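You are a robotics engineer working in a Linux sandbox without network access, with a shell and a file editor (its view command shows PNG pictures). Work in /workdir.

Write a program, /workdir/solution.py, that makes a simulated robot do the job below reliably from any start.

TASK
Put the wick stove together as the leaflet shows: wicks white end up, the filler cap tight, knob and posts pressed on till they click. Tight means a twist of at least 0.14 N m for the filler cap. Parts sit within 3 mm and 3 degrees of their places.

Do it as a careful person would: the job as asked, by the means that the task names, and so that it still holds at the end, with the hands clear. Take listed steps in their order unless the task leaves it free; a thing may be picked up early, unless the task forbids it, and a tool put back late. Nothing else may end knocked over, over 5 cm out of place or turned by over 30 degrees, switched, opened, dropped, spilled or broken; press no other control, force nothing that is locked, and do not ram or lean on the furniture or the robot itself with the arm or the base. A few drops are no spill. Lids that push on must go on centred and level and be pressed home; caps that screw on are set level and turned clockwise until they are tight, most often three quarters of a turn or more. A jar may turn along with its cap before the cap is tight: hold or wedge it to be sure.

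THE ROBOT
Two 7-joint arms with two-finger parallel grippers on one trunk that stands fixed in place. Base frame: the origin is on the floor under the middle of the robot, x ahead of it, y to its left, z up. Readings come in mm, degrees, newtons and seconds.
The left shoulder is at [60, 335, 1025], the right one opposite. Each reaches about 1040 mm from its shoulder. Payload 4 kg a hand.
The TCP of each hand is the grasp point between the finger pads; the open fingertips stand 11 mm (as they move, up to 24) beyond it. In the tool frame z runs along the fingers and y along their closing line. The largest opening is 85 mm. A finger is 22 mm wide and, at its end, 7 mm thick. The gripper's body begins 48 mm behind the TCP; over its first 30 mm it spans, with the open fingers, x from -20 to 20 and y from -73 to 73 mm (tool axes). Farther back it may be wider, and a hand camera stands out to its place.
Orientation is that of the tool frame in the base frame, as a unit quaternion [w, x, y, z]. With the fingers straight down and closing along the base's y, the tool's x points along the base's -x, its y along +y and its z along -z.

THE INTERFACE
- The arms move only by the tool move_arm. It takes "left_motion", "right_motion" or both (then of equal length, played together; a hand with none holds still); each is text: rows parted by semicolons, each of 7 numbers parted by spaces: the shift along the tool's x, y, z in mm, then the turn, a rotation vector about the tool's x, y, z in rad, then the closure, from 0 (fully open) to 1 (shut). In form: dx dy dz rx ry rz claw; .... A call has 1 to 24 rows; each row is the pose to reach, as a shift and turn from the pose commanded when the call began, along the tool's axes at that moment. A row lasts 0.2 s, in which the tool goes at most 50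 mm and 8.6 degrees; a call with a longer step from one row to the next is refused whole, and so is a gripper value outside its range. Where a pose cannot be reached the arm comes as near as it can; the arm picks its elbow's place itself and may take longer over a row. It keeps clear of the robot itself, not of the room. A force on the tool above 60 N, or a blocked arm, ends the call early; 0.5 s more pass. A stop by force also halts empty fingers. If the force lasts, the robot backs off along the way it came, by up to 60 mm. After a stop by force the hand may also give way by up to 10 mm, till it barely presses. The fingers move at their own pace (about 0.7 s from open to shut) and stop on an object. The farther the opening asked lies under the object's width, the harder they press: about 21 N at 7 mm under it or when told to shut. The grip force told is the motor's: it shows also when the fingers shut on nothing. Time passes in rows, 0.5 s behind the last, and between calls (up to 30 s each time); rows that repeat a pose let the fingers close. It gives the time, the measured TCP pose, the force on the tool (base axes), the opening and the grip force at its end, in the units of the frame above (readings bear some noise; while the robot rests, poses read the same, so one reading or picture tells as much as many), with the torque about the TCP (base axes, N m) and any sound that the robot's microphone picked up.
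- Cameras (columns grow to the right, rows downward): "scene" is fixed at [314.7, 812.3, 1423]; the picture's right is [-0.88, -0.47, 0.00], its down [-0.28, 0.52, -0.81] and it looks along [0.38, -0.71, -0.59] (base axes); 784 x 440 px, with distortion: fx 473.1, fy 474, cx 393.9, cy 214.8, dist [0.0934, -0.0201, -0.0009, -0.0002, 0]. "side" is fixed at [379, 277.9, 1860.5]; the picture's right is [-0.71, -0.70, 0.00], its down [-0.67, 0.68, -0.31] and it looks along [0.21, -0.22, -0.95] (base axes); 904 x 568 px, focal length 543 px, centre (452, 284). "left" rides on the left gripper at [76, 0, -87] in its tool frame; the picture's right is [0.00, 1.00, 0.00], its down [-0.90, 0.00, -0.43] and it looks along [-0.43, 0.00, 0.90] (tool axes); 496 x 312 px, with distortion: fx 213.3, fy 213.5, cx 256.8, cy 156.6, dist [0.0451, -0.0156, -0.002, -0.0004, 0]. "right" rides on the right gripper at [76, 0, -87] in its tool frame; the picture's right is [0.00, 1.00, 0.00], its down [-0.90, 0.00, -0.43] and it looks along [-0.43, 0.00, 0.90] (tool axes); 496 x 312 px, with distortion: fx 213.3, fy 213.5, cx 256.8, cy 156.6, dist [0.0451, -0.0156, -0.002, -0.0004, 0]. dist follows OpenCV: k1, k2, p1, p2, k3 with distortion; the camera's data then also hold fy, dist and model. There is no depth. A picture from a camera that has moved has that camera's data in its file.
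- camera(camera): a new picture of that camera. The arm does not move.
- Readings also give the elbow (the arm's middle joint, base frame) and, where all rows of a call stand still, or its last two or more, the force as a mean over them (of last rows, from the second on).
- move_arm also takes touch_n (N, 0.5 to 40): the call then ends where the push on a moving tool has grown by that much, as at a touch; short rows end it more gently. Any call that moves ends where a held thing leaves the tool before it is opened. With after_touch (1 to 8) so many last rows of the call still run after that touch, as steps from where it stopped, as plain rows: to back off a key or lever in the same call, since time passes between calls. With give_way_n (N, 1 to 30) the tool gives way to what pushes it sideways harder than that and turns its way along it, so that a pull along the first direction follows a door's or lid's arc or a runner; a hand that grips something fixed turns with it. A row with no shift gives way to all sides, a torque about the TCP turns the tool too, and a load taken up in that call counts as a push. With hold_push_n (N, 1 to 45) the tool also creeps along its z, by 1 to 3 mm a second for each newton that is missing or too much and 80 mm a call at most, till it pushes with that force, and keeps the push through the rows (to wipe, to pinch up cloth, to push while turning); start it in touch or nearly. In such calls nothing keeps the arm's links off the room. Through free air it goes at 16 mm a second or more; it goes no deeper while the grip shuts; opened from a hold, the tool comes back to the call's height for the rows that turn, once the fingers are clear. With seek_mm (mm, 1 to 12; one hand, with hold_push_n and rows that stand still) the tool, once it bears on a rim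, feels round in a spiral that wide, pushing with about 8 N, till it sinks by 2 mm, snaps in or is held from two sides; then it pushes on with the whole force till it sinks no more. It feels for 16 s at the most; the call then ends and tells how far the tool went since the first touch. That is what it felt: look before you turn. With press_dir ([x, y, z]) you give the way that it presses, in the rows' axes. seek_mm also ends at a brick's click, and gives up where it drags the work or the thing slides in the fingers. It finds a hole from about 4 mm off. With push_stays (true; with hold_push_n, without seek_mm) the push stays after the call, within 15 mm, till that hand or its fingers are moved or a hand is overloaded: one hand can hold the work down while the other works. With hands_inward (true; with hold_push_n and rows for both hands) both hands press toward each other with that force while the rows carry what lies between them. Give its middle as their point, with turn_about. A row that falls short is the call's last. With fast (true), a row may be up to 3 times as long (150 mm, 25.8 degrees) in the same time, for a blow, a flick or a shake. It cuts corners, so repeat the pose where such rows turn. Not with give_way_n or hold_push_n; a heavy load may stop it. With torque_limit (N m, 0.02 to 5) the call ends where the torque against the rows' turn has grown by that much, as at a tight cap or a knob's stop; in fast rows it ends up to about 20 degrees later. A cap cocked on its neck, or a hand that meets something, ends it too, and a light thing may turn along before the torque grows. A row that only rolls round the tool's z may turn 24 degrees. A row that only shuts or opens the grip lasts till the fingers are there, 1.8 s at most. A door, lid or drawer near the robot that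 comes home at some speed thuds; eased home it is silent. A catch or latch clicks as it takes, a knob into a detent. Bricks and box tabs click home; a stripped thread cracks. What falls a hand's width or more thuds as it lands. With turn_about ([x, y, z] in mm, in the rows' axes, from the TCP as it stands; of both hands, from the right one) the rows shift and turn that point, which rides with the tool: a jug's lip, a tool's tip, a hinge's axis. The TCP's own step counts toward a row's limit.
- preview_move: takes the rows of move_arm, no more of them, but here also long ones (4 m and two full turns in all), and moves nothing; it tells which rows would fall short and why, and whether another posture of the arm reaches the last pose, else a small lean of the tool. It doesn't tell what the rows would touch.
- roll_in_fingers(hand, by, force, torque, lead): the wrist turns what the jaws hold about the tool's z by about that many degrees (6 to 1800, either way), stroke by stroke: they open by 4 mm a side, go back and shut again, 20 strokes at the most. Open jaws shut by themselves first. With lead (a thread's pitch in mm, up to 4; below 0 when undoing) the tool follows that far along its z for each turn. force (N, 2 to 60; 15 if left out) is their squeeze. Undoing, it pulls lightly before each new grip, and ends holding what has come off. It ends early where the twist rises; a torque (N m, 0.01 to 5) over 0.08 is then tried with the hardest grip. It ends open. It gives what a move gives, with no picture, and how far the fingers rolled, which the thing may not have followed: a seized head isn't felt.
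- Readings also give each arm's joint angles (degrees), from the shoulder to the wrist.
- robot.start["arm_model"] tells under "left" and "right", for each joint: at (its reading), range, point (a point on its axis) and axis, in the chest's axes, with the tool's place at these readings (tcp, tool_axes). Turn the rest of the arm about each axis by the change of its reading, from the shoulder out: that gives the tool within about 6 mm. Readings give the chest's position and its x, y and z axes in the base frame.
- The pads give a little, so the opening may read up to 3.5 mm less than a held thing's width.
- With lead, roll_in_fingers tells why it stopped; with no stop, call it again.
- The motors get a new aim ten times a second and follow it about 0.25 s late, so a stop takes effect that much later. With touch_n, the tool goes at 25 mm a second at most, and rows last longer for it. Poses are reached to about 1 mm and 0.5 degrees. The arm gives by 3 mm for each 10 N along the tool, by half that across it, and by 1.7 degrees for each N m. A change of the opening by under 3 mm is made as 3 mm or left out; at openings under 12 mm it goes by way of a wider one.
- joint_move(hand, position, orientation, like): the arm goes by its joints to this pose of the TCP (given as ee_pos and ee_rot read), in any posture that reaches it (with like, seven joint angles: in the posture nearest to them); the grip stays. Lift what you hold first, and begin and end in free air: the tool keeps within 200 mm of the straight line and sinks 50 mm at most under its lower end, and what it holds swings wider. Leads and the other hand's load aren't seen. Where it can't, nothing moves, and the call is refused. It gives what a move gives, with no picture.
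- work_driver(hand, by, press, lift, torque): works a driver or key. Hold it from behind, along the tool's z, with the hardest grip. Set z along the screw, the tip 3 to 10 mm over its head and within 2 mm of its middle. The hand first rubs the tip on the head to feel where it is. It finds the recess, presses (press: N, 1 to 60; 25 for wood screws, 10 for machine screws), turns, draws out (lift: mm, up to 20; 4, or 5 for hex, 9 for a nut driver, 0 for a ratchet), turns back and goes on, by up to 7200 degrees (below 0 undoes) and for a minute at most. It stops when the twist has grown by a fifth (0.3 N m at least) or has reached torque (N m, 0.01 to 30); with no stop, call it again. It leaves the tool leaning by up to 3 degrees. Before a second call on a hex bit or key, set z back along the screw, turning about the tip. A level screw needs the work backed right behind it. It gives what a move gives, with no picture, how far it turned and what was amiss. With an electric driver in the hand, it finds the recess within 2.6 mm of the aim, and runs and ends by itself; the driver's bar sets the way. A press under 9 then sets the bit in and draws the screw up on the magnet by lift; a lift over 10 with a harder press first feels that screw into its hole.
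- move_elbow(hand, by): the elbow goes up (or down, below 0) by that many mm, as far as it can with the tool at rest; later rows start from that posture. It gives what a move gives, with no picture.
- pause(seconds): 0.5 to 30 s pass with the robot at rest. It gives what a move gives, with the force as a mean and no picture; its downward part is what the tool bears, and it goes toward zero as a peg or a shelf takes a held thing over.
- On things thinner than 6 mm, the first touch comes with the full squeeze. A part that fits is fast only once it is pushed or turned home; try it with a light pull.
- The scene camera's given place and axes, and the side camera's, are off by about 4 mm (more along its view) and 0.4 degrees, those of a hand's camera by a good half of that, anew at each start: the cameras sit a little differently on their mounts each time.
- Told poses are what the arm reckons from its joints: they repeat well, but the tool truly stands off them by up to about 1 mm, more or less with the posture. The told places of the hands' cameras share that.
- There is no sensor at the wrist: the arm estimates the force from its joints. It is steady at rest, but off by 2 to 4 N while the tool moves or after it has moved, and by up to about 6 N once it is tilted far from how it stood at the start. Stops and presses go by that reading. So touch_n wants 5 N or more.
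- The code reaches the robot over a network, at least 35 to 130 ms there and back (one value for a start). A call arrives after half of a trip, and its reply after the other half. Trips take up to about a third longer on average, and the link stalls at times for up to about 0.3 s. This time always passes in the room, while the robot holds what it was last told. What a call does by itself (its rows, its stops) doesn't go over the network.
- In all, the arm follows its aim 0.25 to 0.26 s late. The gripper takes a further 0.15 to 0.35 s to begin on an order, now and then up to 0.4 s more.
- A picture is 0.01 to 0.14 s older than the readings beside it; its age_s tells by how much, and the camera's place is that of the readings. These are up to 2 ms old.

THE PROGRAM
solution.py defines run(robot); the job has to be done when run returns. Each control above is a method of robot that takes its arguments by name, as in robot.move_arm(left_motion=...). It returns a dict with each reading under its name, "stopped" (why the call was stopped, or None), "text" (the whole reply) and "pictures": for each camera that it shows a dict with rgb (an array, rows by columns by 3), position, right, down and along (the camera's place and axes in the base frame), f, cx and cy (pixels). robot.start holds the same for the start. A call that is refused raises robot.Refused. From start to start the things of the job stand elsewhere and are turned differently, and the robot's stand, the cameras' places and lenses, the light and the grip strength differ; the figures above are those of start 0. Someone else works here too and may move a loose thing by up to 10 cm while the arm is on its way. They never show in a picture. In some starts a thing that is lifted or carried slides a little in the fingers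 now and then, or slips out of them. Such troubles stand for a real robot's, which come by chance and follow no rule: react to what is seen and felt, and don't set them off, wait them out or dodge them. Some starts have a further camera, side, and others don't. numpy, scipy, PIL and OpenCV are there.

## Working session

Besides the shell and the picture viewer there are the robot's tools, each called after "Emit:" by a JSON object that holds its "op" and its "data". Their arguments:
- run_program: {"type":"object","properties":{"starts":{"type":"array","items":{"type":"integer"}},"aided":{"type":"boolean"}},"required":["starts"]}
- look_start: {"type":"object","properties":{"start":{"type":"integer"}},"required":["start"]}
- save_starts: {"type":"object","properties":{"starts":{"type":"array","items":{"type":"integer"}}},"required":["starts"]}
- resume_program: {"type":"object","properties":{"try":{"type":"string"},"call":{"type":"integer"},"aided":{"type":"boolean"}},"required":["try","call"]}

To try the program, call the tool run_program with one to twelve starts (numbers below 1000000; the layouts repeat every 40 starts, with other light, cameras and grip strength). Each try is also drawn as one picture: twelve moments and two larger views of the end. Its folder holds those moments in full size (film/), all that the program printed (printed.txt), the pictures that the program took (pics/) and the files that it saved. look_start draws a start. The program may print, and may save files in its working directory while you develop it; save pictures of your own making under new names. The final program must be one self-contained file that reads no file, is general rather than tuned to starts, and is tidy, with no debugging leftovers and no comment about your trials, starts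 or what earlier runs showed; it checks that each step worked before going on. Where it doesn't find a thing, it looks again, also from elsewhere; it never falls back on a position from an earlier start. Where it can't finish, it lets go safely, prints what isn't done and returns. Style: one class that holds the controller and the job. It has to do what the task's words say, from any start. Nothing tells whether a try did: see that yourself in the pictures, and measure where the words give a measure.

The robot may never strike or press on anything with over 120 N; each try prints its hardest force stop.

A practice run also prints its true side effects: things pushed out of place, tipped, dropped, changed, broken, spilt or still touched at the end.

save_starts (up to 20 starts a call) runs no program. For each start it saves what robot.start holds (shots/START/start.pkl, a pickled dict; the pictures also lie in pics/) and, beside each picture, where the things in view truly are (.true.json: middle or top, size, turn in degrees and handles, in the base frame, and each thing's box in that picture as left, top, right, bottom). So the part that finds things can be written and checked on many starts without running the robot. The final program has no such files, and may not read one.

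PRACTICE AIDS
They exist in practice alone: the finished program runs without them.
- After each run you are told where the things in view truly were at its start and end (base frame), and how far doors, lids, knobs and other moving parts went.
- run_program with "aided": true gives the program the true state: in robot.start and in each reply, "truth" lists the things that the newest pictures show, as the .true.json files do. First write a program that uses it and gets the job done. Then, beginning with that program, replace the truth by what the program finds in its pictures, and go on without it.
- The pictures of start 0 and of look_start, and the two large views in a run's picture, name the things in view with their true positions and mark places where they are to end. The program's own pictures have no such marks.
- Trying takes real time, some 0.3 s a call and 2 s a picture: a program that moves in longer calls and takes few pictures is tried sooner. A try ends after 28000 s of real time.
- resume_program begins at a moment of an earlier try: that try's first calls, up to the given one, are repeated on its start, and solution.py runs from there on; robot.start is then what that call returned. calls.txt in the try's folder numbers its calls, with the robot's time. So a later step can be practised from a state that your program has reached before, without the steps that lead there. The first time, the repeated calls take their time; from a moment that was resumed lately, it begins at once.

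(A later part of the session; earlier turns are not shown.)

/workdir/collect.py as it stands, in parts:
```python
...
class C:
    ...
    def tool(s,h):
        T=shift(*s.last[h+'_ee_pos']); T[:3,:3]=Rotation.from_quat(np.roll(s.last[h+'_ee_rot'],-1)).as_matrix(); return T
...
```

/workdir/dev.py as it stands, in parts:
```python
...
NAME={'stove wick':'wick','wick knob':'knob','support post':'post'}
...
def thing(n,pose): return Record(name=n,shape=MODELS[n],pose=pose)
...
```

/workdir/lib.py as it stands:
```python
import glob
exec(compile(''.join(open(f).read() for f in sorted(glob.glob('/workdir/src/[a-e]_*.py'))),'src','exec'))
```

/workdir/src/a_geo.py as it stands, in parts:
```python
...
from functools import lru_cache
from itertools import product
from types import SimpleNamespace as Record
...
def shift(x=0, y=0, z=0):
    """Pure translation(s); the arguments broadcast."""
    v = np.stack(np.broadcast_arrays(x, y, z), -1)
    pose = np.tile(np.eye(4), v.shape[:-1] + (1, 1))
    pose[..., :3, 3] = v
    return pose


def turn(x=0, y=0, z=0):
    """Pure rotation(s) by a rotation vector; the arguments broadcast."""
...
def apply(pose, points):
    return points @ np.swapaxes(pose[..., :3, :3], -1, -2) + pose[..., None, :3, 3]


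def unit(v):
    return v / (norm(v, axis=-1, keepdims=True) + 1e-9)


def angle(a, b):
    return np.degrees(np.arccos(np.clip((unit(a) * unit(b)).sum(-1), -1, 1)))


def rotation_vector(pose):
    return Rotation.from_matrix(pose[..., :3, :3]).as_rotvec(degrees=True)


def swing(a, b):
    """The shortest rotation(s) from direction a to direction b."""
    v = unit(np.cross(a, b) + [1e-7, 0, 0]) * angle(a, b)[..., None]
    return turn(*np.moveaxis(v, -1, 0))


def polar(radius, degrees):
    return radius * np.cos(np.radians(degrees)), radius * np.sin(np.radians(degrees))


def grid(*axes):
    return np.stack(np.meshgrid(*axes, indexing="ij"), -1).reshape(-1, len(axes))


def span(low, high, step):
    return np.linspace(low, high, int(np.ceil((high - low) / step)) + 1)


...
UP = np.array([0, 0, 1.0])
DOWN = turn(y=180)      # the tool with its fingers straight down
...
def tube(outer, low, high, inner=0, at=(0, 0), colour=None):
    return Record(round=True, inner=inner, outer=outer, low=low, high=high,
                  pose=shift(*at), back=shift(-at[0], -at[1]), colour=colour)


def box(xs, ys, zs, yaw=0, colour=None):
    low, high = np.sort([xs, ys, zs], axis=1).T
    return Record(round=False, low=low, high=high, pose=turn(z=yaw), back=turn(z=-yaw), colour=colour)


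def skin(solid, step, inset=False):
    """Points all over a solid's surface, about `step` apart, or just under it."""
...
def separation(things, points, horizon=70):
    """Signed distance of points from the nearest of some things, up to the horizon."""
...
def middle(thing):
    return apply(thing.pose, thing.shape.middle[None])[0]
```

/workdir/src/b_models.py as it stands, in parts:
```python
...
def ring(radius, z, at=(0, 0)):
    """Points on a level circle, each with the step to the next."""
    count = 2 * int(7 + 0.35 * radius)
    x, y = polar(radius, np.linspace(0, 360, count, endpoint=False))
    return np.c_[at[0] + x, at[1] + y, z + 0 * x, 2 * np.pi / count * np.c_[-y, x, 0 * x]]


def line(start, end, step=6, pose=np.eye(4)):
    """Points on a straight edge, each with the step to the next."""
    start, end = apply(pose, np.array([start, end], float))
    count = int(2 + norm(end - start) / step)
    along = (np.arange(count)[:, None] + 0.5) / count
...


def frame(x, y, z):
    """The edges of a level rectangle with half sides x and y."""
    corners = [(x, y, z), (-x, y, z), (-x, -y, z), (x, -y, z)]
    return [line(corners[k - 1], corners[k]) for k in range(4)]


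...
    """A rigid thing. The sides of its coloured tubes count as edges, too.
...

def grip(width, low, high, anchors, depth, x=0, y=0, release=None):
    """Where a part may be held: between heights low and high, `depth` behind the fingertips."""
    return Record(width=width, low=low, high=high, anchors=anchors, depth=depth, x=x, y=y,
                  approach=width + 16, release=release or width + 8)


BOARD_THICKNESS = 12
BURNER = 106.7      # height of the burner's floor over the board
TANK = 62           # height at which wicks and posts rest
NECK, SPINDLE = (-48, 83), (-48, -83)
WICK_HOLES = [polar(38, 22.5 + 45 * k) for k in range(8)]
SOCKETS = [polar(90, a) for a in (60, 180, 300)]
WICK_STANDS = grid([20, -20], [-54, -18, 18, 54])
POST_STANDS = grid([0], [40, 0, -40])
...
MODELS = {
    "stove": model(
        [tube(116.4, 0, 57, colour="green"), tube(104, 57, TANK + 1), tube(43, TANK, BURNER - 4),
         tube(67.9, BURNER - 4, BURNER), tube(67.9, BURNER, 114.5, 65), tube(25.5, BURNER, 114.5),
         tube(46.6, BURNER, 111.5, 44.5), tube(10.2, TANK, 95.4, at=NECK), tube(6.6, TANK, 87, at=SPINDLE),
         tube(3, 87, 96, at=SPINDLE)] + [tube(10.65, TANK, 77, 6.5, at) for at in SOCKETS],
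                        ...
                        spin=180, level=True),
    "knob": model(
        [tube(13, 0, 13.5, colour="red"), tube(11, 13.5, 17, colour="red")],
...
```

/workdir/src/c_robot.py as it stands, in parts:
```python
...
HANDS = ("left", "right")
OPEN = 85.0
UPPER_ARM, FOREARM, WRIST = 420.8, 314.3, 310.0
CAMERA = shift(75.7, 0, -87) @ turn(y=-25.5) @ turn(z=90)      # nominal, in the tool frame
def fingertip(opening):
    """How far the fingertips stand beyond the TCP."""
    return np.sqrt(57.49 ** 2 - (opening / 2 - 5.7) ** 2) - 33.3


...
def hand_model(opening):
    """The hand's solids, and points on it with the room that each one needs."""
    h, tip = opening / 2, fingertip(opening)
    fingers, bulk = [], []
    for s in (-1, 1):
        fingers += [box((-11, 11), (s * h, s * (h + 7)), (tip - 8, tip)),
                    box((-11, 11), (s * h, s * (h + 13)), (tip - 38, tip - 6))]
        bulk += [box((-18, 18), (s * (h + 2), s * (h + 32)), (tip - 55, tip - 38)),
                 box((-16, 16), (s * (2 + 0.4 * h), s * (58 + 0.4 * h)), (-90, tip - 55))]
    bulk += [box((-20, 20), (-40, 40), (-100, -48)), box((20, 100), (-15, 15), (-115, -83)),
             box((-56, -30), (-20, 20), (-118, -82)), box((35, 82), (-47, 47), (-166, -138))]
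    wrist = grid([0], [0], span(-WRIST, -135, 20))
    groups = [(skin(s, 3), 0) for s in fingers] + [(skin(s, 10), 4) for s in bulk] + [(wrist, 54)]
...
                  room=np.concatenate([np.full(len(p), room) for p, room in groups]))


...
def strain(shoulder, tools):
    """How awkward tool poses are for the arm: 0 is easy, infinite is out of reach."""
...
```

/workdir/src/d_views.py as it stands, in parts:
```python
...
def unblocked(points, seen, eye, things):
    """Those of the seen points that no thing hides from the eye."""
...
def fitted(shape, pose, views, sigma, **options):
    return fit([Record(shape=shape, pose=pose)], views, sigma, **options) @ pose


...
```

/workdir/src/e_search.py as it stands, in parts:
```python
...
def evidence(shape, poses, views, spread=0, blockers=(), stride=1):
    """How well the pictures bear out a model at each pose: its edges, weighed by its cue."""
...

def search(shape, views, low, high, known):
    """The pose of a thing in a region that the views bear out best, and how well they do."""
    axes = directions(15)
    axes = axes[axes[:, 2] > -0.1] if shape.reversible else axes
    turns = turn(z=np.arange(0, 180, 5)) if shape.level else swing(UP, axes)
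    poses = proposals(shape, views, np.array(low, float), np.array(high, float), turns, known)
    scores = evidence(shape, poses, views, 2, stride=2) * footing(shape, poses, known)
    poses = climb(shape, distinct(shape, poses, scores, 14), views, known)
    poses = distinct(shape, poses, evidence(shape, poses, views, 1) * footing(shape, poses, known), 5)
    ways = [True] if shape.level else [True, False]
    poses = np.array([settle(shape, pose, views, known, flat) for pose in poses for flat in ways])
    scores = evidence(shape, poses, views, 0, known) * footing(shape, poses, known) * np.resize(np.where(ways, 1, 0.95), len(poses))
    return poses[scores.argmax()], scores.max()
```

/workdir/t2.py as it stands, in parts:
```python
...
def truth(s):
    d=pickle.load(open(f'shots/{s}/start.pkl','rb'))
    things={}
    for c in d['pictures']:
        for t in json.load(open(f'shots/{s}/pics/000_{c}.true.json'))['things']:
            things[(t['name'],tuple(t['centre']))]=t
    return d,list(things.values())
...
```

```bash
cd /workdir; python3 - <<'EOF'
s=open('src/b_models.py').read()
i=s.index('def grip('); j=s.index('BOARD_THICKNESS = ')
s=s[:i]+'''def grip(width, low, high, anchors, depth, x=0, y=0, yaw=0, release=None):
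    """A line on a part, from height low to high, that the pads may take: at an anchor, `depth` behind their tips."""
    return Record(width=width, low=low, high=high, anchors=anchors, depth=depth, x=x, y=y, yaw=yaw,
                  release=release or width + 8)


'''+s[j:]
i=s.index('    "knob": model(')
s=s[:i]+'''    "backdrop": model([box((200, 600), (-800, 470), (0, 120)), box((240, 600), (-800, 470), (120, 400))],
                      frame(1, 1, 0), cell=100),
    # entry: how high over its seat a part may first touch; rise: how high it must be to pass over the stove's parts.
    "knob": model(
        [tube(13, 0, 13.5, colour="red"), tube(11, 13.5, 17, colour="red")],
        [ring(13, 0), ring(13, 13.5), ring(11, 17), ring(3.2, 0)],
        grips=[grip(26, 0, 14, [9], 7)], entry=8, rise=20),
    "filler cap": model(
        [tube(15, 0, 16, colour="brass")], [ring(15, 0), ring(14.5, 16), ring(11.5, 0)],
        grips=[grip(30, 0, 16, [9], 7)], entry=5.5, rise=18),
    "wick": model(
        [tube(3.8, 0, 40, colour="steel"), tube(3.8, 40, 64, colour="cotton")], [ring(3.8, z) for z in (0, 40, 64)],
        rod=True, grips=[grip(7.6, 25, 64, [55, 49, 43], 9, release=14)], entry=45, rise=58),
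    "inner chimney": model(
        [tube(29, 0, 85, 27.3, colour="steel")], [ring(r, z) for r in (29, 27.3) for z in (0, 85)],
        reversible=True, cell=5, grips=[grip(58, 0, 85, [70, 55], 13)], entry=8, rise=28),
    "flame spreader": model(
        [tube(26, 0, 6, colour="iron"), tube(29.6, 6, 8.5, colour="iron"), tube(6, 8.5, 26, colour="iron")],
        [ring(29.6, 8.5), ring(29.6, 6), ring(6, 26), ring(26, 0)],
        grips=[grip(12, 10, 26, [18.5], 8), grip(59, 4, 10, [7], 5)], entry=6, rise=18),
    "outer chimney": model(
        [tube(49, 0, 90, 47.4, colour="steel")], [ring(r, z) for r in (49, 47.4) for z in (0, 90)],
        reversible=True, cell=6, grips=[grip(2, 0, 90, [84], 8, y=48.2, release=8)], entry=8, rise=116),
    "heat shield": model(
        [tube(64, 0, 105, 62.8, colour="green")], [ring(r, z) for r in (64, 62.8) for z in (0, 105)],
        reversible=True, cell=6, grips=[grip(2, 0, 105, [99], 7, y=63.4, release=9)], entry=8, rise=116),
    "post": model(
        [tube(6, 0, 155, colour="steel"), tube(3, 155, 164, colour="steel")], [ring(6, 0), ring(6, 155), ring(3, 162)],
        rod=True, grips=[grip(12, 60, 155, [138, 110, 84], 14)], entry=15, rise=27),
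    "pan support": model(
        [tube(103.8, 0, 3, 72.7, colour="iron")]
        + [box((30, 103), (-1.8, 1.8), (3, 20), yaw, colour="iron") for yaw in range(0, 360, 60)],
        [ring(103.8, 3), ring(72.7, 3)] + [ring(4.2, 3, polar(90, a)) for a in (30, 150, 270)]
        + [line((30, y, z), (72, y, z), 8, turn(z=yaw)) for yaw in range(0, 360, 60) for y in (-1.8, 1.8) for z in (3, 20)],
        spin=120, cell=6, grips=[grip(3.6, 3, 20, [11], 9, x=39, yaw=yaw) for yaw in (0, 60)], entry=9, rise=20),
}

# The leaflet's steps in their order: a part and its seat on the stove.
STEPS = ([("knob", shift(*SPINDLE, 88)), ("filler cap", shift(*NECK, 90))]
         + [("wick", shift(*hole, TANK)) for hole in WICK_HOLES]
         + [("inner chimney", shift(z=BURNER)), ("flame spreader", shift(z=BURNER + 79)),
            ("outer chimney", shift(z=BURNER)), ("heat shield", shift(z=BURNER))]
         + [("post", shift(*socket, TANK)) for socket in SOCKETS]
         + [("pan support", shift(z=TANK + 155) @ turn(z=30))])


def make_thing(name, pose):
    """A thing where it stands. `sure`: it was seen there from close by; `lost`: it may be anywhere."""
    return Record(name=name, shape=MODELS[name], pose=pose, sure=False, lost=False, seated=False, fast=False)
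'''
open('src/b_models.py','w').write(s)
s=open('src/c_robot.py').read()
s=s.replace("(skin(s, 3), 0)","(skin(s, 4.5), 0)").replace("(skin(s, 10), 4)","(skin(s, 13), 4)")
open('src/c_robot.py','w').write(s)
s=open('src/e_search.py').read()
s=s.replace('''def search(shape, views, low, high, known):
    """The pose of a thing in a region that the views bear out best, and how well they do."""''','''def search(shape, views, low, high, known, sockets=()):
    """The pose of a thing that the views bear out best, and how well they do.

    It rests on something in the region from low to high, or sits in one of the sockets.
    """''')
s=s.replace('''    return poses[scores.argmax()], scores.max()
''','''    found = list(zip(poses, scores))
    for pose in sockets:
        pose = fitted(shape, pose, views, [1.5, 1.5, 2, 1, 1, 1], blockers=known)
        found.append((pose, 1.05 * evidence(shape, pose, views, 0, known)))
    return max(found, key=lambda pair: pair[1])
''')
open('src/e_search.py','w').write(s)
EOF
cat > src/f_plan.py <<'EOF'


# ------------------------------------------------------------------ planning

HOVER = 45      # how far behind its grasp a hand takes a last look


def room(tools, opening, things, horizon=70):
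    """How near the hand comes to any of the things, at each tool pose."""
    hand = hand_model(round(opening))
    return (separation(things, apply(tools, hand.points), horizon) - hand.room).min(-1)


def crowding(gaps):
    """What it costs to pass things at these gaps."""
    return np.where(gaps < 0.6, np.inf, (np.maximum(7 - gaps, 0) / 6) ** 2)


def effort(arm, tools, rise=0):
    """What it costs an arm to reach tool poses and to rise from them."""
    across = np.maximum(-arm.side * tools[..., 1, 3] - 100, 0) / 200
    return (strain(arm.shoulder, tools) + strain(arm.shoulder, shift(z=rise) @ tools)) / 2 + across ** 4


@lru_cache(maxsize=None)
def holds(name):
    """The ways to hold a part: the tool's poses in its frame, with their grips, costs and levers."""
    part, found = make_thing(name, np.eye(4)), []
    for grip in part.shape.grips:
        tip = fingertip(grip.width)
        pads = [(0, grip.depth), (0, grip.depth / 2), (0, 1)] + [(s * (11 - c), c) for c in (5.5, 3.7, 2.3) for s in (-1, 1)]
        ways = np.array([(anchor, x, depth, pitch, flip) for anchor, (x, depth), pitch, flip in product(
            grip.anchors, pads, range(-180, 180, 15), (0, 180) if grip.x or grip.y else (0,))])
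        anchor, x, depth, pitch, flip = ways.T
        tools = (turn(z=grip.yaw) @ shift(grip.x, grip.y, anchor) @ turn(z=flip) @ turn(y=pitch) @ DOWN
                 @ shift(-x, 0, depth - tip))
        heights = np.arange(grip.low, grip.high) + 0.5
        on_pad = apply(inv(tools) @ turn(z=grip.yaw), grid([grip.x], [grip.y], heights))
        touching = (abs(on_pad[..., 0]) <= 11) & (on_pad[..., 2] <= tip)
        contact = np.maximum(touching.sum(1), 0.1)
        cost = (8 / np.minimum(contact, 22) + np.minimum(abs(pitch), 45) / (45 if grip.y else 90)
                + abs(anchor - grip.anchors[0]) / 60 + abs(x) / 25 + (grip.depth - depth) / 40)
        lever = abs(touching @ heights / contact - part.shape.middle[2]) * part.shape.height / 150 / contact
        for k in np.nonzero((contact >= 4) & (room(tools, grip.width + 6, [part]) > 0))[0]:
            found.append(Record(tool=tools[k], grip=grip, cost=cost[k], lever=lever[k]))
    return found


def cheapest(costs, extra):
    """The index with the least total cost, and that cost; `extra` is asked for as few indices as need be."""
    best = None, np.inf
    order = np.argsort(costs)
    for batch in np.split(order, range(6, len(order), 6)):
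        batch = batch[costs[batch] < best[1]]
        if not len(batch):
            break
        totals = costs[batch] + extra(batch)
        best = min(best, (batch[totals.argmin()], totals.min()), key=lambda pair: pair[1])
    return best


def plan_transfer(arms, thing, target, obstacles, drops=(0,)):
    """How best to take a thing and to set it down at a target, letting go at one of the heights `drops` over it."""
    shape, ways = thing.shape, holds(thing.name)
    turns = turn(z=np.arange(0, 360, shape.spin or 15))
    goals = np.concatenate([target @ turns] * len(drops))
    heights = np.repeat(drops, len(turns))
    ends = [np.eye(4)] + [shift(z=shape.height) @ turn(y=180)] * shape.reversible
    held = np.array([way.tool for way in ways])[:, None]
    tips = np.array([grid([-11, 11], [-way.grip.width / 2 - 4, way.grip.width / 2 + 4], [fingertip(way.grip.width)])
                     for way in ways])[:, None]
    options = []
    for arm, end in product(arms, ends):
        pose = thing.pose @ end
        tools = pose @ turns @ held, shift(z=heights) @ goals @ held
        costs = [effort(arm, tools[0], HOVER + 15), effort(arm, tools[1], shape.rise + 10) + heights / 30]
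        for cost, poses in zip(costs, tools):
            cost[np.isfinite(cost)] += np.where(
                separation(obstacles, apply(poses, tips)[np.isfinite(cost)], 1).min(1) < 0.6, np.inf, 0)
        lean = max(np.hypot(*pose[:2, 2]), np.hypot(*target[:2, 2]))
        for k, way in enumerate(ways):
            base = way.cost + lean * way.lever + 0.3 * arm.parked
            options.append(Record(bound=base + costs[0][k].min() + costs[1][k].min(), base=base, arm=arm, pose=pose,
                                  grip=way.grip, picks=tools[0][k], places=tools[1][k], costs=[c[k] for c in costs]))
    best = None
    backs = shift(z=-np.array([0, HOVER / 2, HOVER]))
    for option in sorted(options, key=lambda option: option.bound)[:300]:
        if option.bound >= (best.cost if best else np.inf):
            break
        grip, here = option.grip, make_thing(thing.name, option.pose)

        def near_pick(opening):
            return lambda k: np.maximum(
                crowding(room(option.picks[k, None] @ backs, opening, obstacles).min(1)),
                crowding(4 + room(option.picks[k, None] @ backs, opening, [here]).min(1)))

        def near_place(k):
            path = np.concatenate([option.places[k, None] @ backs, shift(z=np.array([15, 35])) @ option.places[k, None]], 1)
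            return crowding(room(path, grip.release, obstacles).min(1))

        (pick, pick_cost), opening = min(
            ((cheapest(option.costs[0] + 0.6 * (spare < 16), near_pick(grip.width + spare)), grip.width + spare)
             for spare in (16, 9)), key=lambda pair: pair[0][1])
        place, place_cost = cheapest(option.costs[1], near_place) if pick is not None else (None, np.inf)
        cost = option.base + pick_cost + place_cost
        if cost < (best.cost if best else np.inf):
            best = Record(cost=cost, arm=option.arm, grip=grip, opening=opening, pose=option.pose, drop=heights[place],
                          grasp=inv(option.pose) @ option.picks[pick], goal=goals[place] @ inv(turns[pick]))
    return best


def plan_look(arms, target, distance, obstacles, slant=30, unlike=None):
    """The arm and tool pose from which to look at the middle of some points, unlike an earlier view if given."""
    yaw, pitch, roll = grid(np.arange(0, 360, 15), np.arange(-10, 61, 10), [-20, 0, 20]).T
    tools = turn(z=yaw) @ turn(y=pitch) @ turn(x=roll) @ DOWN
    rays = (tools @ CAMERA)[:, :3, :3] @ unit(np.array([0, -0.14, 1]))
    eyes = target.mean(0) - distance * rays
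    tools[:, :3, 3] = eyes - (tools @ CAMERA)[:, :3, 3]
    costs = (angle(rays, -UP) - slant) ** 2 / 400 + abs(roll) / 100 + abs(yaw - 180) / (30 * slant)
    if unlike:
        costs += np.maximum(50 - angle(rays, target.mean(0) - unlike.eye), 0) ** 2 / 200

    def extra(batch):
        shown = [unblocked(target, np.ones(len(target), bool), eye, obstacles).mean() for eye in eyes[batch]]
        return crowding(room(tools[batch], OPEN, obstacles, 90) - 22) + 6 * (1 - np.array(shown))

    (index, cost), arm = min(((cheapest(costs + effort(arm, tools, 40) + 0.8 * arm.parked, extra), arm) for arm in arms),
                             key=lambda pair: pair[0][1])
    return (arm, tools[index]) if np.isfinite(cost) else None


def coordinates(arm, tool):
    """A tool pose as place, lean and roll, the roll counted so that the wrist never winds up."""
    lean = swing(-UP, tool[:3, 2])
    x, y, _ = -(inv(lean) @ tool)[:3, 0]
    out = tool[:3, 3] - WRIST * tool[:3, 2] - arm.shoulder
    bearing = np.degrees(np.arctan2(out[1], out[0]))
    return np.r_[tool[:3, 3], rotation_vector(lean)[:2], (np.degrees(np.arctan2(y, x)) - bearing) % 360 + bearing]


def interpolate(arm, waypoints, step, twist=7.5):
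    """Tool poses after the first waypoint along all the others, at most `step` mm and `twist` degrees apart."""
    marks = np.array([coordinates(arm, tool) for tool in waypoints])
    legs = np.diff(marks, axis=0)
    reached = np.r_[0, np.cumsum(np.maximum(norm(legs[:, :3], axis=1) / step, norm(legs[:, 3:], axis=1) / twist) + 1e-6)]
    x, y, z, lean_x, lean_y, roll = (np.interp(span(0, reached[-1], 1)[1:], reached, values) for values in marks.T)
    return shift(x, y, z) @ turn(lean_x, lean_y) @ turn(z=roll) @ DOWN


def plan_route(arm, start, goal, opening, load, obstacles, margin):
    """Poses from over the start to over the goal that keep the hand and its load a margin above all things."""
    tools = np.concatenate([[start], interpolate(arm, [start, goal], 25, 12)])
    hand = hand_model(round(opening))
    points = apply(tools, np.concatenate([hand.points, load]))
    needs = np.r_[hand.room, np.zeros(len(load))] + margin
    lifts = np.maximum(max(apply(t.pose, t.shape.points)[:, 2].max() for t in obstacles) + margin - points[..., 2].min(1), 0)
    sinking = lifts > 0
    while sinking.any():
        gaps = (separation(obstacles, points[sinking] + lifts[sinking, None, None] * UP, 130) - needs).min(1)
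        lifts[sinking] = np.maximum(lifts[sinking] - np.maximum(gaps + 4, 0), 0)
        sinking[sinking] = (gaps > 0) & (lifts[sinking] > 0)
    for first, last in combinations(range(len(lifts)), 2):
        lifts[first:last + 1] = np.maximum(lifts[first:last + 1], np.linspace(lifts[first], lifts[last], last - first + 1))
    return shift(z=lifts) @ tools
EOF
sed -i 's/from itertools import product/from itertools import combinations, product/' src/a_geo.py
sed -i 's/\[a-e\]_/[a-g]_/' lib.py
cat > x7.py <<'EOF'
from dev import *
from t2 import truth
import sys,time
def scene(s):
    d,T=truth(s); W=np.array([t['centre'] for t in T if t['name']=='stove wick']); p=[t['centre'] for t in T if t['name']=='support post']
    O=np.array([W[:,0].max()+100,0.]); O[1]=min([y for y in range(-50,151,50)],key=lambda y:sum(min(abs(w[1]-(y+216+k)) for k in(-54,-18,18,54)) for w in W))
    S=shift(*(O+[40,-20]),742); things=[make_thing(n,S) for n in('stove','bench','backdrop')]
    for n,at,st in(('wick',(-160,236),WICK_STANDS),('post',(-60,-350),POST_STANDS)):
        B=S@shift(*at); things+=[make_thing(n+' block',B)]+[make_thing(n,B@shift(*q)) for q in st]
    for t in T:
        n=NAME.get(t['name'],t['name'])
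        if n in('wick','post') or n not in MODELS: continue
        c=np.array(t['centre']); q=c-S[:3,3]; out=np.array([1.*(q[0]>115)-(q[0]<-205),1.*(q[1]>400)-(q[1]<-400),0])
        if not out.any(): out=np.array([-1.,0,0])
        R=turn(*(unit(np.cross(UP,out))*t['tilt']))@turn(z=t['yaw']); P=apply(R,MODELS[n].points); things.append(make_thing(n,shift(*(c-(P.min(0)+P.max(0))/2))@R))
    return S,things
arms=[Record(name=h,side=s,shoulder=np.array([60,335.*s,1025]),parked=False) for h,s in zip(HANDS,(1,-1))]
if __name__=='__main__':
  for s in map(int,sys.argv[1:]):
    S,things=scene(s); out=f'{s} S{S[0,3]:.0f},{S[1,3]:.0f} '; t0=time.time()
    for n,seat in STEPS:
        c=[t for t in things if t.name==n and not t.seated]
        if not c: continue
        t=min(c,key=lambda t:norm(middle(t)-S[:3,3]))
        p=plan_transfer(arms,t,S@seat,[u for u in things if u is not t],(10,18,26) if n=='wick' else (0,))
        if p is None: out+=f'[{n} NONE T{angle(t.pose[:3,2],UP):.0f}] '
        elif p.cost>2.6 or angle(p.grasp[:3,2],-UP)>20 and n!='wick': out+=f'[{n[:5]} {p.arm.name[0]}{p.cost:.1f} p{angle(p.grasp[:3,2],-UP):.0f}] '
        t.pose=S@seat; t.seated=True
    print(out,f'{time.time()-t0:.0f}s',flush=True)
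EOF
export OMP_NUM_THREADS=1; python3 x7.py 0 1 2 3 5 9 > v/o1 2>&1 & python3 x7.py 7 13 14 22 27 33 > v/o2 2>&1; wait; cat v/o1 v/o2
```

```text
0 S764,30 [inner r1.2 p30] [flame l1.3 p30] [outer r2.4 p30] [heat  r2.2 p30] [post l3.1 p45] [post r1.8 p30]  9s
1 S614,-20  12s
2 S564,130  13s
3 S664,-20 [post r1.3 p30]  11s
5 S614,130 [knob r2.9 p45]  13s
9 S664,130 [filler cap NONE T180] [outer r3.3 p30] [heat  r2.0 p30] [post l1.3 p30] [post r1.6 p30]  11s
7 S714,130 [outer l2.3 p30] [heat  r2.3 p30] [post l1.5 p30] [post r0.8 p30] [post r1.7 p30]  9s
13 S664,30 [heat  r2.3 p30] [post r1.4 p30]  11s
14 S614,-20  15s
22 S614,-20 [knob r3.0 p45]  15s
27 S714,-20 [inner r2.2 p45] [flame l1.4 p30] [outer r2.1 p30] [post r1.6 p30]  9s
33 S664,-70 [knob r2.3 p30]  13s
```

```bash
cd /workdir; ls; ls src; wc -l src/*; cat src/a_geo.py
```

```text
base.py
base2.py
both.sh
cal0.pkl
cal10.pkl
cal17.pkl
collect.py
dev.py
geo.py
ims.py
lib.py
m1.py
m2.py
m3.py
m4.py
m5.py
m6.py
m7.py
m8.py
meas.py
mont.py
pics
runs
shots
solution.py
src
start0
stove17.pkl
t1.py
t2.py
t3.py
v
x1.py
x2.py
x3.py
x4.py
x5.py
x6.py
x7.py
a_geo.py
b_models.py
c_robot.py
d_views.py
e_search.py
f_plan.py
  151 src/a_geo.py
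  129 src/b_models.py
   55 src/c_robot.py
  133 src/d_views.py
  219 src/e_search.py
  164 src/f_plan.py
  851 total
"""Put the wick stove together with two arms and their hand cameras.

Every thing is a rigid model made of tubes and boxes. The same models serve to
find the things in the pictures and to keep the hands clear of them. Lengths
are in mm, angles in degrees, and a pose is a 4 x 4 matrix in the base frame.
"""
from functools import lru_cache
from itertools import combinations, product
from types import SimpleNamespace as Record

import cv2
import numpy as np
from numpy.linalg import inv, norm
from scipy import ndimage
from scipy.spatial.transform import Rotation


# ------------------------------------------------------------------ poses

def shift(x=0, y=0, z=0):
    """Pure translation(s); the arguments broadcast."""
    v = np.stack(np.broadcast_arrays(x, y, z), -1)
    pose = np.tile(np.eye(4), v.shape[:-1] + (1, 1))
    pose[..., :3, 3] = v
    return pose


def turn(x=0, y=0, z=0):
    """Pure rotation(s) by a rotation vector; the arguments broadcast."""
    v = np.stack(np.broadcast_arrays(x, y, z), -1).astype(float)
    pose = np.tile(np.eye(4), v.shape[:-1] + (1, 1))
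    matrices = Rotation.from_rotvec(v.reshape(-1, 3), degrees=True).as_matrix()
    pose[..., :3, :3] = matrices.reshape(v.shape[:-1] + (3, 3))
    return pose


def apply(pose, points):
    return points @ np.swapaxes(pose[..., :3, :3], -1, -2) + pose[..., None, :3, 3]


def unit(v):
    return v / (norm(v, axis=-1, keepdims=True) + 1e-9)


def angle(a, b):
    return np.degrees(np.arccos(np.clip((unit(a) * unit(b)).sum(-1), -1, 1)))


def rotation_vector(pose):
    return Rotation.from_matrix(pose[..., :3, :3]).as_rotvec(degrees=True)


def swing(a, b):
    """The shortest rotation(s) from direction a to direction b."""
    v = unit(np.cross(a, b) + [1e-7, 0, 0]) * angle(a, b)[..., None]
    return turn(*np.moveaxis(v, -1, 0))


def polar(radius, degrees):
    return radius * np.cos(np.radians(degrees)), radius * np.sin(np.radians(degrees))


def grid(*axes):
    return np.stack(np.meshgrid(*axes, indexing="ij"), -1).reshape(-1, len(axes))


def span(low, high, step):
    return np.linspace(low, high, int(np.ceil((high - low) / step)) + 1)


def directions(step):
    """Unit vectors all round, about `step` degrees apart, with straight up, level and straight down among them."""
    return np.array([(*polar(across, a), up) for up, across in zip(*polar(1, np.arange(0, 181, step)))
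                     for a in np.linspace(0, 360, max(1, round(360 * across / step)), endpoint=False)])


UP = np.array([0, 0, 1.0])
DOWN = turn(y=180)      # the tool with its fingers straight down


# ------------------------------------------------------------------ solids

def tube(outer, low, high, inner=0, at=(0, 0), colour=None):
    return Record(round=True, inner=inner, outer=outer, low=low, high=high,
                  pose=shift(*at), back=shift(-at[0], -at[1]), colour=colour)


def box(xs, ys, zs, yaw=0, colour=None):
    low, high = np.sort([xs, ys, zs], axis=1).T
    return Record(round=False, low=low, high=high, pose=turn(z=yaw), back=turn(z=-yaw), colour=colour)


def skin(solid, step, inset=False):
    """Points all over a solid's surface, about `step` apart, or just under it."""
    cut = inset * np.minimum(2, (solid.high - solid.low) / 3)
    low, high = solid.low + cut, solid.high - cut
    if solid.round:
        outer = solid.outer - inset * min(2, (solid.outer - solid.inner) / 2)
        rings = [(r, z) for r in span(solid.inner, outer, step) for z in span(low, high, step)
                 if r == outer or z in (low, high)]
        points = np.array([(*polar(r, a), z) for r, z in rings
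                           for a in np.arange(0, 360, 360 / np.ceil(1 + 6.3 * r / step))])
    else:
        points = grid(*(span(a, b, step) for a, b in zip(low, high)))
        points = points[((points == low) | (points == high)).any(1)]
    return apply(solid.pose, points)


def distance(solid, points):
    """Signed distance of points from a solid."""
    x, y, z = apply(solid.back, points).T
    if solid.round:
        r = np.hypot(x, y)
        radial = np.maximum(r - solid.outer, solid.inner - r) if solid.inner else r - solid.outer
        out = np.array([radial, np.maximum(solid.low - z, z - solid.high)])
    else:
        out = np.array([np.maximum(a - v, v - b) for v, a, b in zip((x, y, z), solid.low, solid.high)])
    return norm(np.maximum(out, 0), axis=0) + np.minimum(out.max(0), 0)


def hides(solid, points, eye, slack=0.4):
    """Whether a solid lies between points and the eye."""
    p = apply(solid.back, points)
    d = apply(solid.back, eye) - p + 1e-9
    axes = slice(2, 3) if solid.round else slice(0, 3)
    t0, t1 = ((face - p[..., axes]) / d[..., axes] for face in (solid.low + slack, solid.high - slack))
    enter, leave = np.minimum(t0, t1).max(-1).clip(0), np.maximum(t0, t1).min(-1).clip(None, 1)
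    if not solid.round:
        return enter < leave
    nearest = np.clip(-(p[..., 0] * d[..., 0] + p[..., 1] * d[..., 1]) / (d[..., 0] ** 2 + d[..., 1] ** 2),
                      enter, leave)
    r = [np.hypot(p[..., 0] + t * d[..., 0], p[..., 1] + t * d[..., 1]) for t in (nearest, enter, leave)]
    return (enter < leave) & (r[0] < solid.outer - slack) & (np.maximum(r[1], r[2]) > solid.inner + slack)


def separation(things, points, horizon=70):
    """Signed distance of points from the nearest of some things, up to the horizon."""
    flat = points.reshape(-1, 3)
    gaps = np.full(len(flat), float(horizon))
    low, high = flat.min(0, initial=np.inf), flat.max(0, initial=-np.inf)
    for thing in things:
        centre, reach = middle(thing), thing.shape.radius + horizon
        if norm(centre - centre.clip(low, high)) < reach:
            near = ((flat - centre) ** 2).sum(1) < reach ** 2
            local = apply(inv(thing.pose), flat[near])
            gaps[near] = np.min([gaps[near]] + [distance(solid, local) for solid in thing.shape.solids], axis=0)
    return gaps.reshape(points.shape[:-1])


def middle(thing):
    return apply(thing.pose, thing.shape.middle[None])[0]
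```

```bash
cd /workdir; cat src/b_models.py src/c_robot.py
```

```text
# ------------------------------------------------------------------ the things of the job

def ring(radius, z, at=(0, 0)):
    """Points on a level circle, each with the step to the next."""
    count = 2 * int(7 + 0.35 * radius)
    x, y = polar(radius, np.linspace(0, 360, count, endpoint=False))
    return np.c_[at[0] + x, at[1] + y, z + 0 * x, 2 * np.pi / count * np.c_[-y, x, 0 * x]]


def line(start, end, step=6, pose=np.eye(4)):
    """Points on a straight edge, each with the step to the next."""
    start, end = apply(pose, np.array([start, end], float))
    count = int(2 + norm(end - start) / step)
    along = (np.arange(count)[:, None] + 0.5) / count
    return np.c_[start + along * (end - start), np.tile((end - start) / count, (count, 1))]


def frame(x, y, z):
    """The edges of a level rectangle with half sides x and y."""
    corners = [(x, y, z), (-x, y, z), (-x, -y, z), (x, -y, z)]
    return [line(corners[k - 1], corners[k]) for k in range(4)]


def model(solids, edges, spin=0, level=False, reversible=False, rod=False, cell=4, **facts):
    """A rigid thing. The sides of its coloured tubes count as edges, too.

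    spin: the turn after which it looks the same (0 if round); level: it can only stand level;
    reversible: its two ends are alike; cell: the step in which it is searched for.
    """
    points = np.concatenate([skin(s, 2 * cell) for s in solids])
    middle = (points.min(0) + points.max(0)) / 2
    spots = np.concatenate([skin(s, cell, inset=True) for s in solids if s.colour] or [points])
    spots = np.random.default_rng(0).permutation(spots)[:16 * cell - 20]
    return Record(solids=solids, edges=np.concatenate(edges), points=points, spots=spots, colour=solids[0].colour, middle=middle,
                  radius=norm(points - middle, axis=1).max(), height=points[:, 2].max(),
                  spin=spin, level=level, reversible=reversible, rod=rod, cell=cell, **facts)


def grip(width, low, high, anchors, depth, x=0, y=0, yaw=0, release=None):
    """A line on a part, from height low to high, that the pads may take: at an anchor, `depth` behind their tips."""
    return Record(width=width, low=low, high=high, anchors=anchors, depth=depth, x=x, y=y, yaw=yaw,
                  release=release or width + 8)


BOARD_THICKNESS = 12
BURNER = 106.7      # height of the burner's floor over the board
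TANK = 62           # height at which wicks and posts rest
NECK, SPINDLE = (-48, 83), (-48, -83)
WICK_HOLES = [polar(38, 22.5 + 45 * k) for k in range(8)]
SOCKETS = [polar(90, a) for a in (60, 180, 300)]
WICK_STANDS = grid([20, -20], [-54, -18, 18, 54])
POST_STANDS = grid([0], [40, 0, -40])

# Ranges of log(red / green), log(blue / green) and log(brightness), relative to the board.
COLOURS = {
    "wood": ((0.15, 0.28), (-0.3, -0.16), (-1.2, -0.2)),
    "green": ((-0.8, -0.12), (-0.2, 0.05), (-1.8, -0.3)),
    "red": ((0.55, 1.5), (-0.2, 0.2), (-1.8, -0.2)),
    "brass": ((-0.1, 0.35), (-0.9, -0.4), (-1.0, 0.4)),
    "iron": ((-0.07, 0.04), (0.07, 0.2), (-2.2, -0.75)),
    "steel": ((-0.03, 0.1), (-0.14, 0.04), (-2.0, -0.45)),
}

MODELS = {
    "stove": model(
        [tube(116.4, 0, 57, colour="green"), tube(104, 57, TANK + 1), tube(43, TANK, BURNER - 4),
         tube(67.9, BURNER - 4, BURNER), tube(67.9, BURNER, 114.5, 65), tube(25.5, BURNER, 114.5),
         tube(46.6, BURNER, 111.5, 44.5), tube(10.2, TANK, 95.4, at=NECK), tube(6.6, TANK, 87, at=SPINDLE),
         tube(3, 87, 96, at=SPINDLE)] + [tube(10.65, TANK, 77, 6.5, at) for at in SOCKETS],
        [ring(116.4, 57), ring(67.9, 114.5), ring(25, 114.5), ring(8.6, 95.4, NECK), ring(6.6, 87, SPINDLE)]
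        + [ring(5.7, BURNER, at) for at in WICK_HOLES] + [ring(r, 77, at) for at in SOCKETS for r in (7.8, 10.65)],
        spin=360, level=True, cell=8),
    "bench": model([box((-225, 135), (-430, 430), (-BOARD_THICKNESS, 0)),
                    box((-250, 500), (-800, 470), (-50, -BOARD_THICKNESS))], frame(1, 1, 0), cell=100),
    "wick block": model([box((-36, 36), (-70, 70), (0, 25), colour="wood")], frame(36, 70, 25) + frame(36, 70, 0),
                        spin=180, level=True),
    "post block": model([box((-16, 16), (-56, 56), (0, 35), colour="wood")], frame(16, 56, 35) + frame(16, 56, 0),
                        spin=180, level=True),
    "backdrop": model([box((200, 600), (-800, 470), (0, 120)), box((240, 600), (-800, 470), (120, 400))],
                      frame(1, 1, 0), cell=100),
    # entry: how high over its seat a part may first touch; rise: how high it must be to pass over the stove's parts.
    "knob": model(
        [tube(13, 0, 13.5, colour="red"), tube(11, 13.5, 17, colour="red")],
        [ring(13, 0), ring(13, 13.5), ring(11, 17), ring(3.2, 0)],
        grips=[grip(26, 0, 14, [9], 7)], entry=8, rise=20),
    "filler cap": model(
        [tube(15, 0, 16, colour="brass")], [ring(15, 0), ring(14.5, 16), ring(11.5, 0)],
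        grips=[grip(30, 0, 16, [9], 7)], entry=5.5, rise=18),
    "wick": model(
        [tube(3.8, 0, 40, colour="steel"), tube(3.8, 40, 64, colour="cotton")], [ring(3.8, z) for z in (0, 40, 64)],
        rod=True, grips=[grip(7.6, 25, 64, [55, 49, 43], 9, release=14)], entry=45, rise=58),
    "inner chimney": model(
        [tube(29, 0, 85, 27.3, colour="steel")], [ring(r, z) for r in (29, 27.3) for z in (0, 85)],
        reversible=True, cell=5, grips=[grip(58, 0, 85, [70, 55], 13)], entry=8, rise=28),
    "flame spreader": model(
        [tube(26, 0, 6, colour="iron"), tube(29.6, 6, 8.5, colour="iron"), tube(6, 8.5, 26, colour="iron")],
        [ring(29.6, 8.5), ring(29.6, 6), ring(6, 26), ring(26, 0)],
        grips=[grip(12, 10, 26, [18.5], 8), grip(59, 4, 10, [7], 5)], entry=6, rise=18),
    "outer chimney": model(
        [tube(49, 0, 90, 47.4, colour="steel")], [ring(r, z) for r in (49, 47.4) for z in (0, 90)],
        reversible=True, cell=6, grips=[grip(2, 0, 90, [84], 8, y=48.2, release=8)], entry=8, rise=116),
    "heat shield": model(
        [tube(64, 0, 105, 62.8, colour="green")], [ring(r, z) for r in (64, 62.8) for z in (0, 105)],
        reversible=True, cell=6, grips=[grip(2, 0, 105, [99], 7, y=63.4, release=9)], entry=8, rise=116),
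    "post": model(
        [tube(6, 0, 155, colour="steel"), tube(3, 155, 164, colour="steel")], [ring(6, 0), ring(6, 155), ring(3, 162)],
        rod=True, grips=[grip(12, 60, 155, [138, 110, 84], 14)], entry=15, rise=27),
    "pan support": model(
        [tube(103.8, 0, 3, 72.7, colour="iron")]
        + [box((30, 103), (-1.8, 1.8), (3, 20), yaw, colour="iron") for yaw in range(0, 360, 60)],
        [ring(103.8, 3), ring(72.7, 3)] + [ring(4.2, 3, polar(90, a)) for a in (30, 150, 270)]
        + [line((30, y, z), (72, y, z), 8, turn(z=yaw)) for yaw in range(0, 360, 60) for y in (-1.8, 1.8) for z in (3, 20)],
        spin=120, cell=6, grips=[grip(3.6, 3, 20, [11], 9, x=39, yaw=yaw) for yaw in (0, 60)], entry=9, rise=20),
}

# The leaflet's steps in their order: a part and its seat on the stove.
STEPS = ([("knob", shift(*SPINDLE, 88)), ("filler cap", shift(*NECK, 90))]
         + [("wick", shift(*hole, TANK)) for hole in WICK_HOLES]
         + [("inner chimney", shift(z=BURNER)), ("flame spreader", shift(z=BURNER + 79)),
            ("outer chimney", shift(z=BURNER)), ("heat shield", shift(z=BURNER))]
         + [("post", shift(*socket, TANK)) for socket in SOCKETS]
         + [("pan support", shift(z=TANK + 155) @ turn(z=30))])


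def make_thing(name, pose):
    """A thing where it stands. `sure`: it was seen there from close by; `lost`: it may be anywhere."""
    return Record(name=name, shape=MODELS[name], pose=pose, sure=False, lost=False, seated=False, fast=False)


# ------------------------------------------------------------------ the robot

HANDS = ("left", "right")
OPEN = 85.0
UPPER_ARM, FOREARM, WRIST = 420.8, 314.3, 310.0
CAMERA = shift(75.7, 0, -87) @ turn(y=-25.5) @ turn(z=90)      # nominal, in the tool frame


def fingertip(opening):
    """How far the fingertips stand beyond the TCP."""
    return np.sqrt(57.49 ** 2 - (opening / 2 - 5.7) ** 2) - 33.3


@lru_cache(maxsize=None)
def hand_model(opening):
    """The hand's solids, and points on it with the room that each one needs."""
    h, tip = opening / 2, fingertip(opening)
    fingers, bulk = [], []
    for s in (-1, 1):
        fingers += [box((-11, 11), (s * h, s * (h + 7)), (tip - 8, tip)),
                    box((-11, 11), (s * h, s * (h + 13)), (tip - 38, tip - 6))]
        bulk += [box((-18, 18), (s * (h + 2), s * (h + 32)), (tip - 55, tip - 38)),
                 box((-16, 16), (s * (2 + 0.4 * h), s * (58 + 0.4 * h)), (-90, tip - 55))]
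    bulk += [box((-20, 20), (-40, 40), (-100, -48)), box((20, 100), (-15, 15), (-115, -83)),
             box((-56, -30), (-20, 20), (-118, -82)), box((35, 82), (-47, 47), (-166, -138))]
    wrist = grid([0], [0], span(-WRIST, -135, 20))
    groups = [(skin(s, 4.5), 0) for s in fingers] + [(skin(s, 13), 4) for s in bulk] + [(wrist, 54)]
    return Record(fingers=fingers + bulk[:4], points=np.concatenate([p for p, _ in groups]),
                  room=np.concatenate([np.full(len(p), room) for p, room in groups]))


def arm_posture(shoulder, tools):
    """Wrist and elbow of the arm with its elbow up, for tool poses."""
    wrist = tools[..., :3, 3] - WRIST * tools[..., :3, 2]
    length = norm(wrist - shoulder, axis=-1, keepdims=True)
    out = (wrist - shoulder) / length
    along = (UPPER_ARM ** 2 - FOREARM ** 2 + length ** 2) / (2 * length)
    rise = np.sqrt(np.maximum(UPPER_ARM ** 2 - along ** 2, 0))
    return wrist, shoulder + along * out + rise * unit(UP - out * out[..., 2:])


def strain(shoulder, tools):
    """How awkward tool poses are for the arm: 0 is easy, infinite is out of reach."""
    wrist, elbow = arm_posture(shoulder, tools)
    length, pointing = norm(wrist - shoulder, axis=-1), tools[..., :3, 2]
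    bend = angle(wrist - elbow, pointing)
    roll = angle(np.cross(pointing, wrist - elbow), tools[..., :3, 1])
    cost = 0
    for value, easy, limit in ((length, 640, 722), (length, 400, 310), (bend, 92, 112), (bend, 45, 18),
                               (roll, 80, 140), (angle(pointing, -UP), 20, 62)):
        excess = np.maximum((value - easy) / (limit - easy), 0)
        cost = cost + np.where(excess > 1, np.inf, excess ** 2)
    return cost
```

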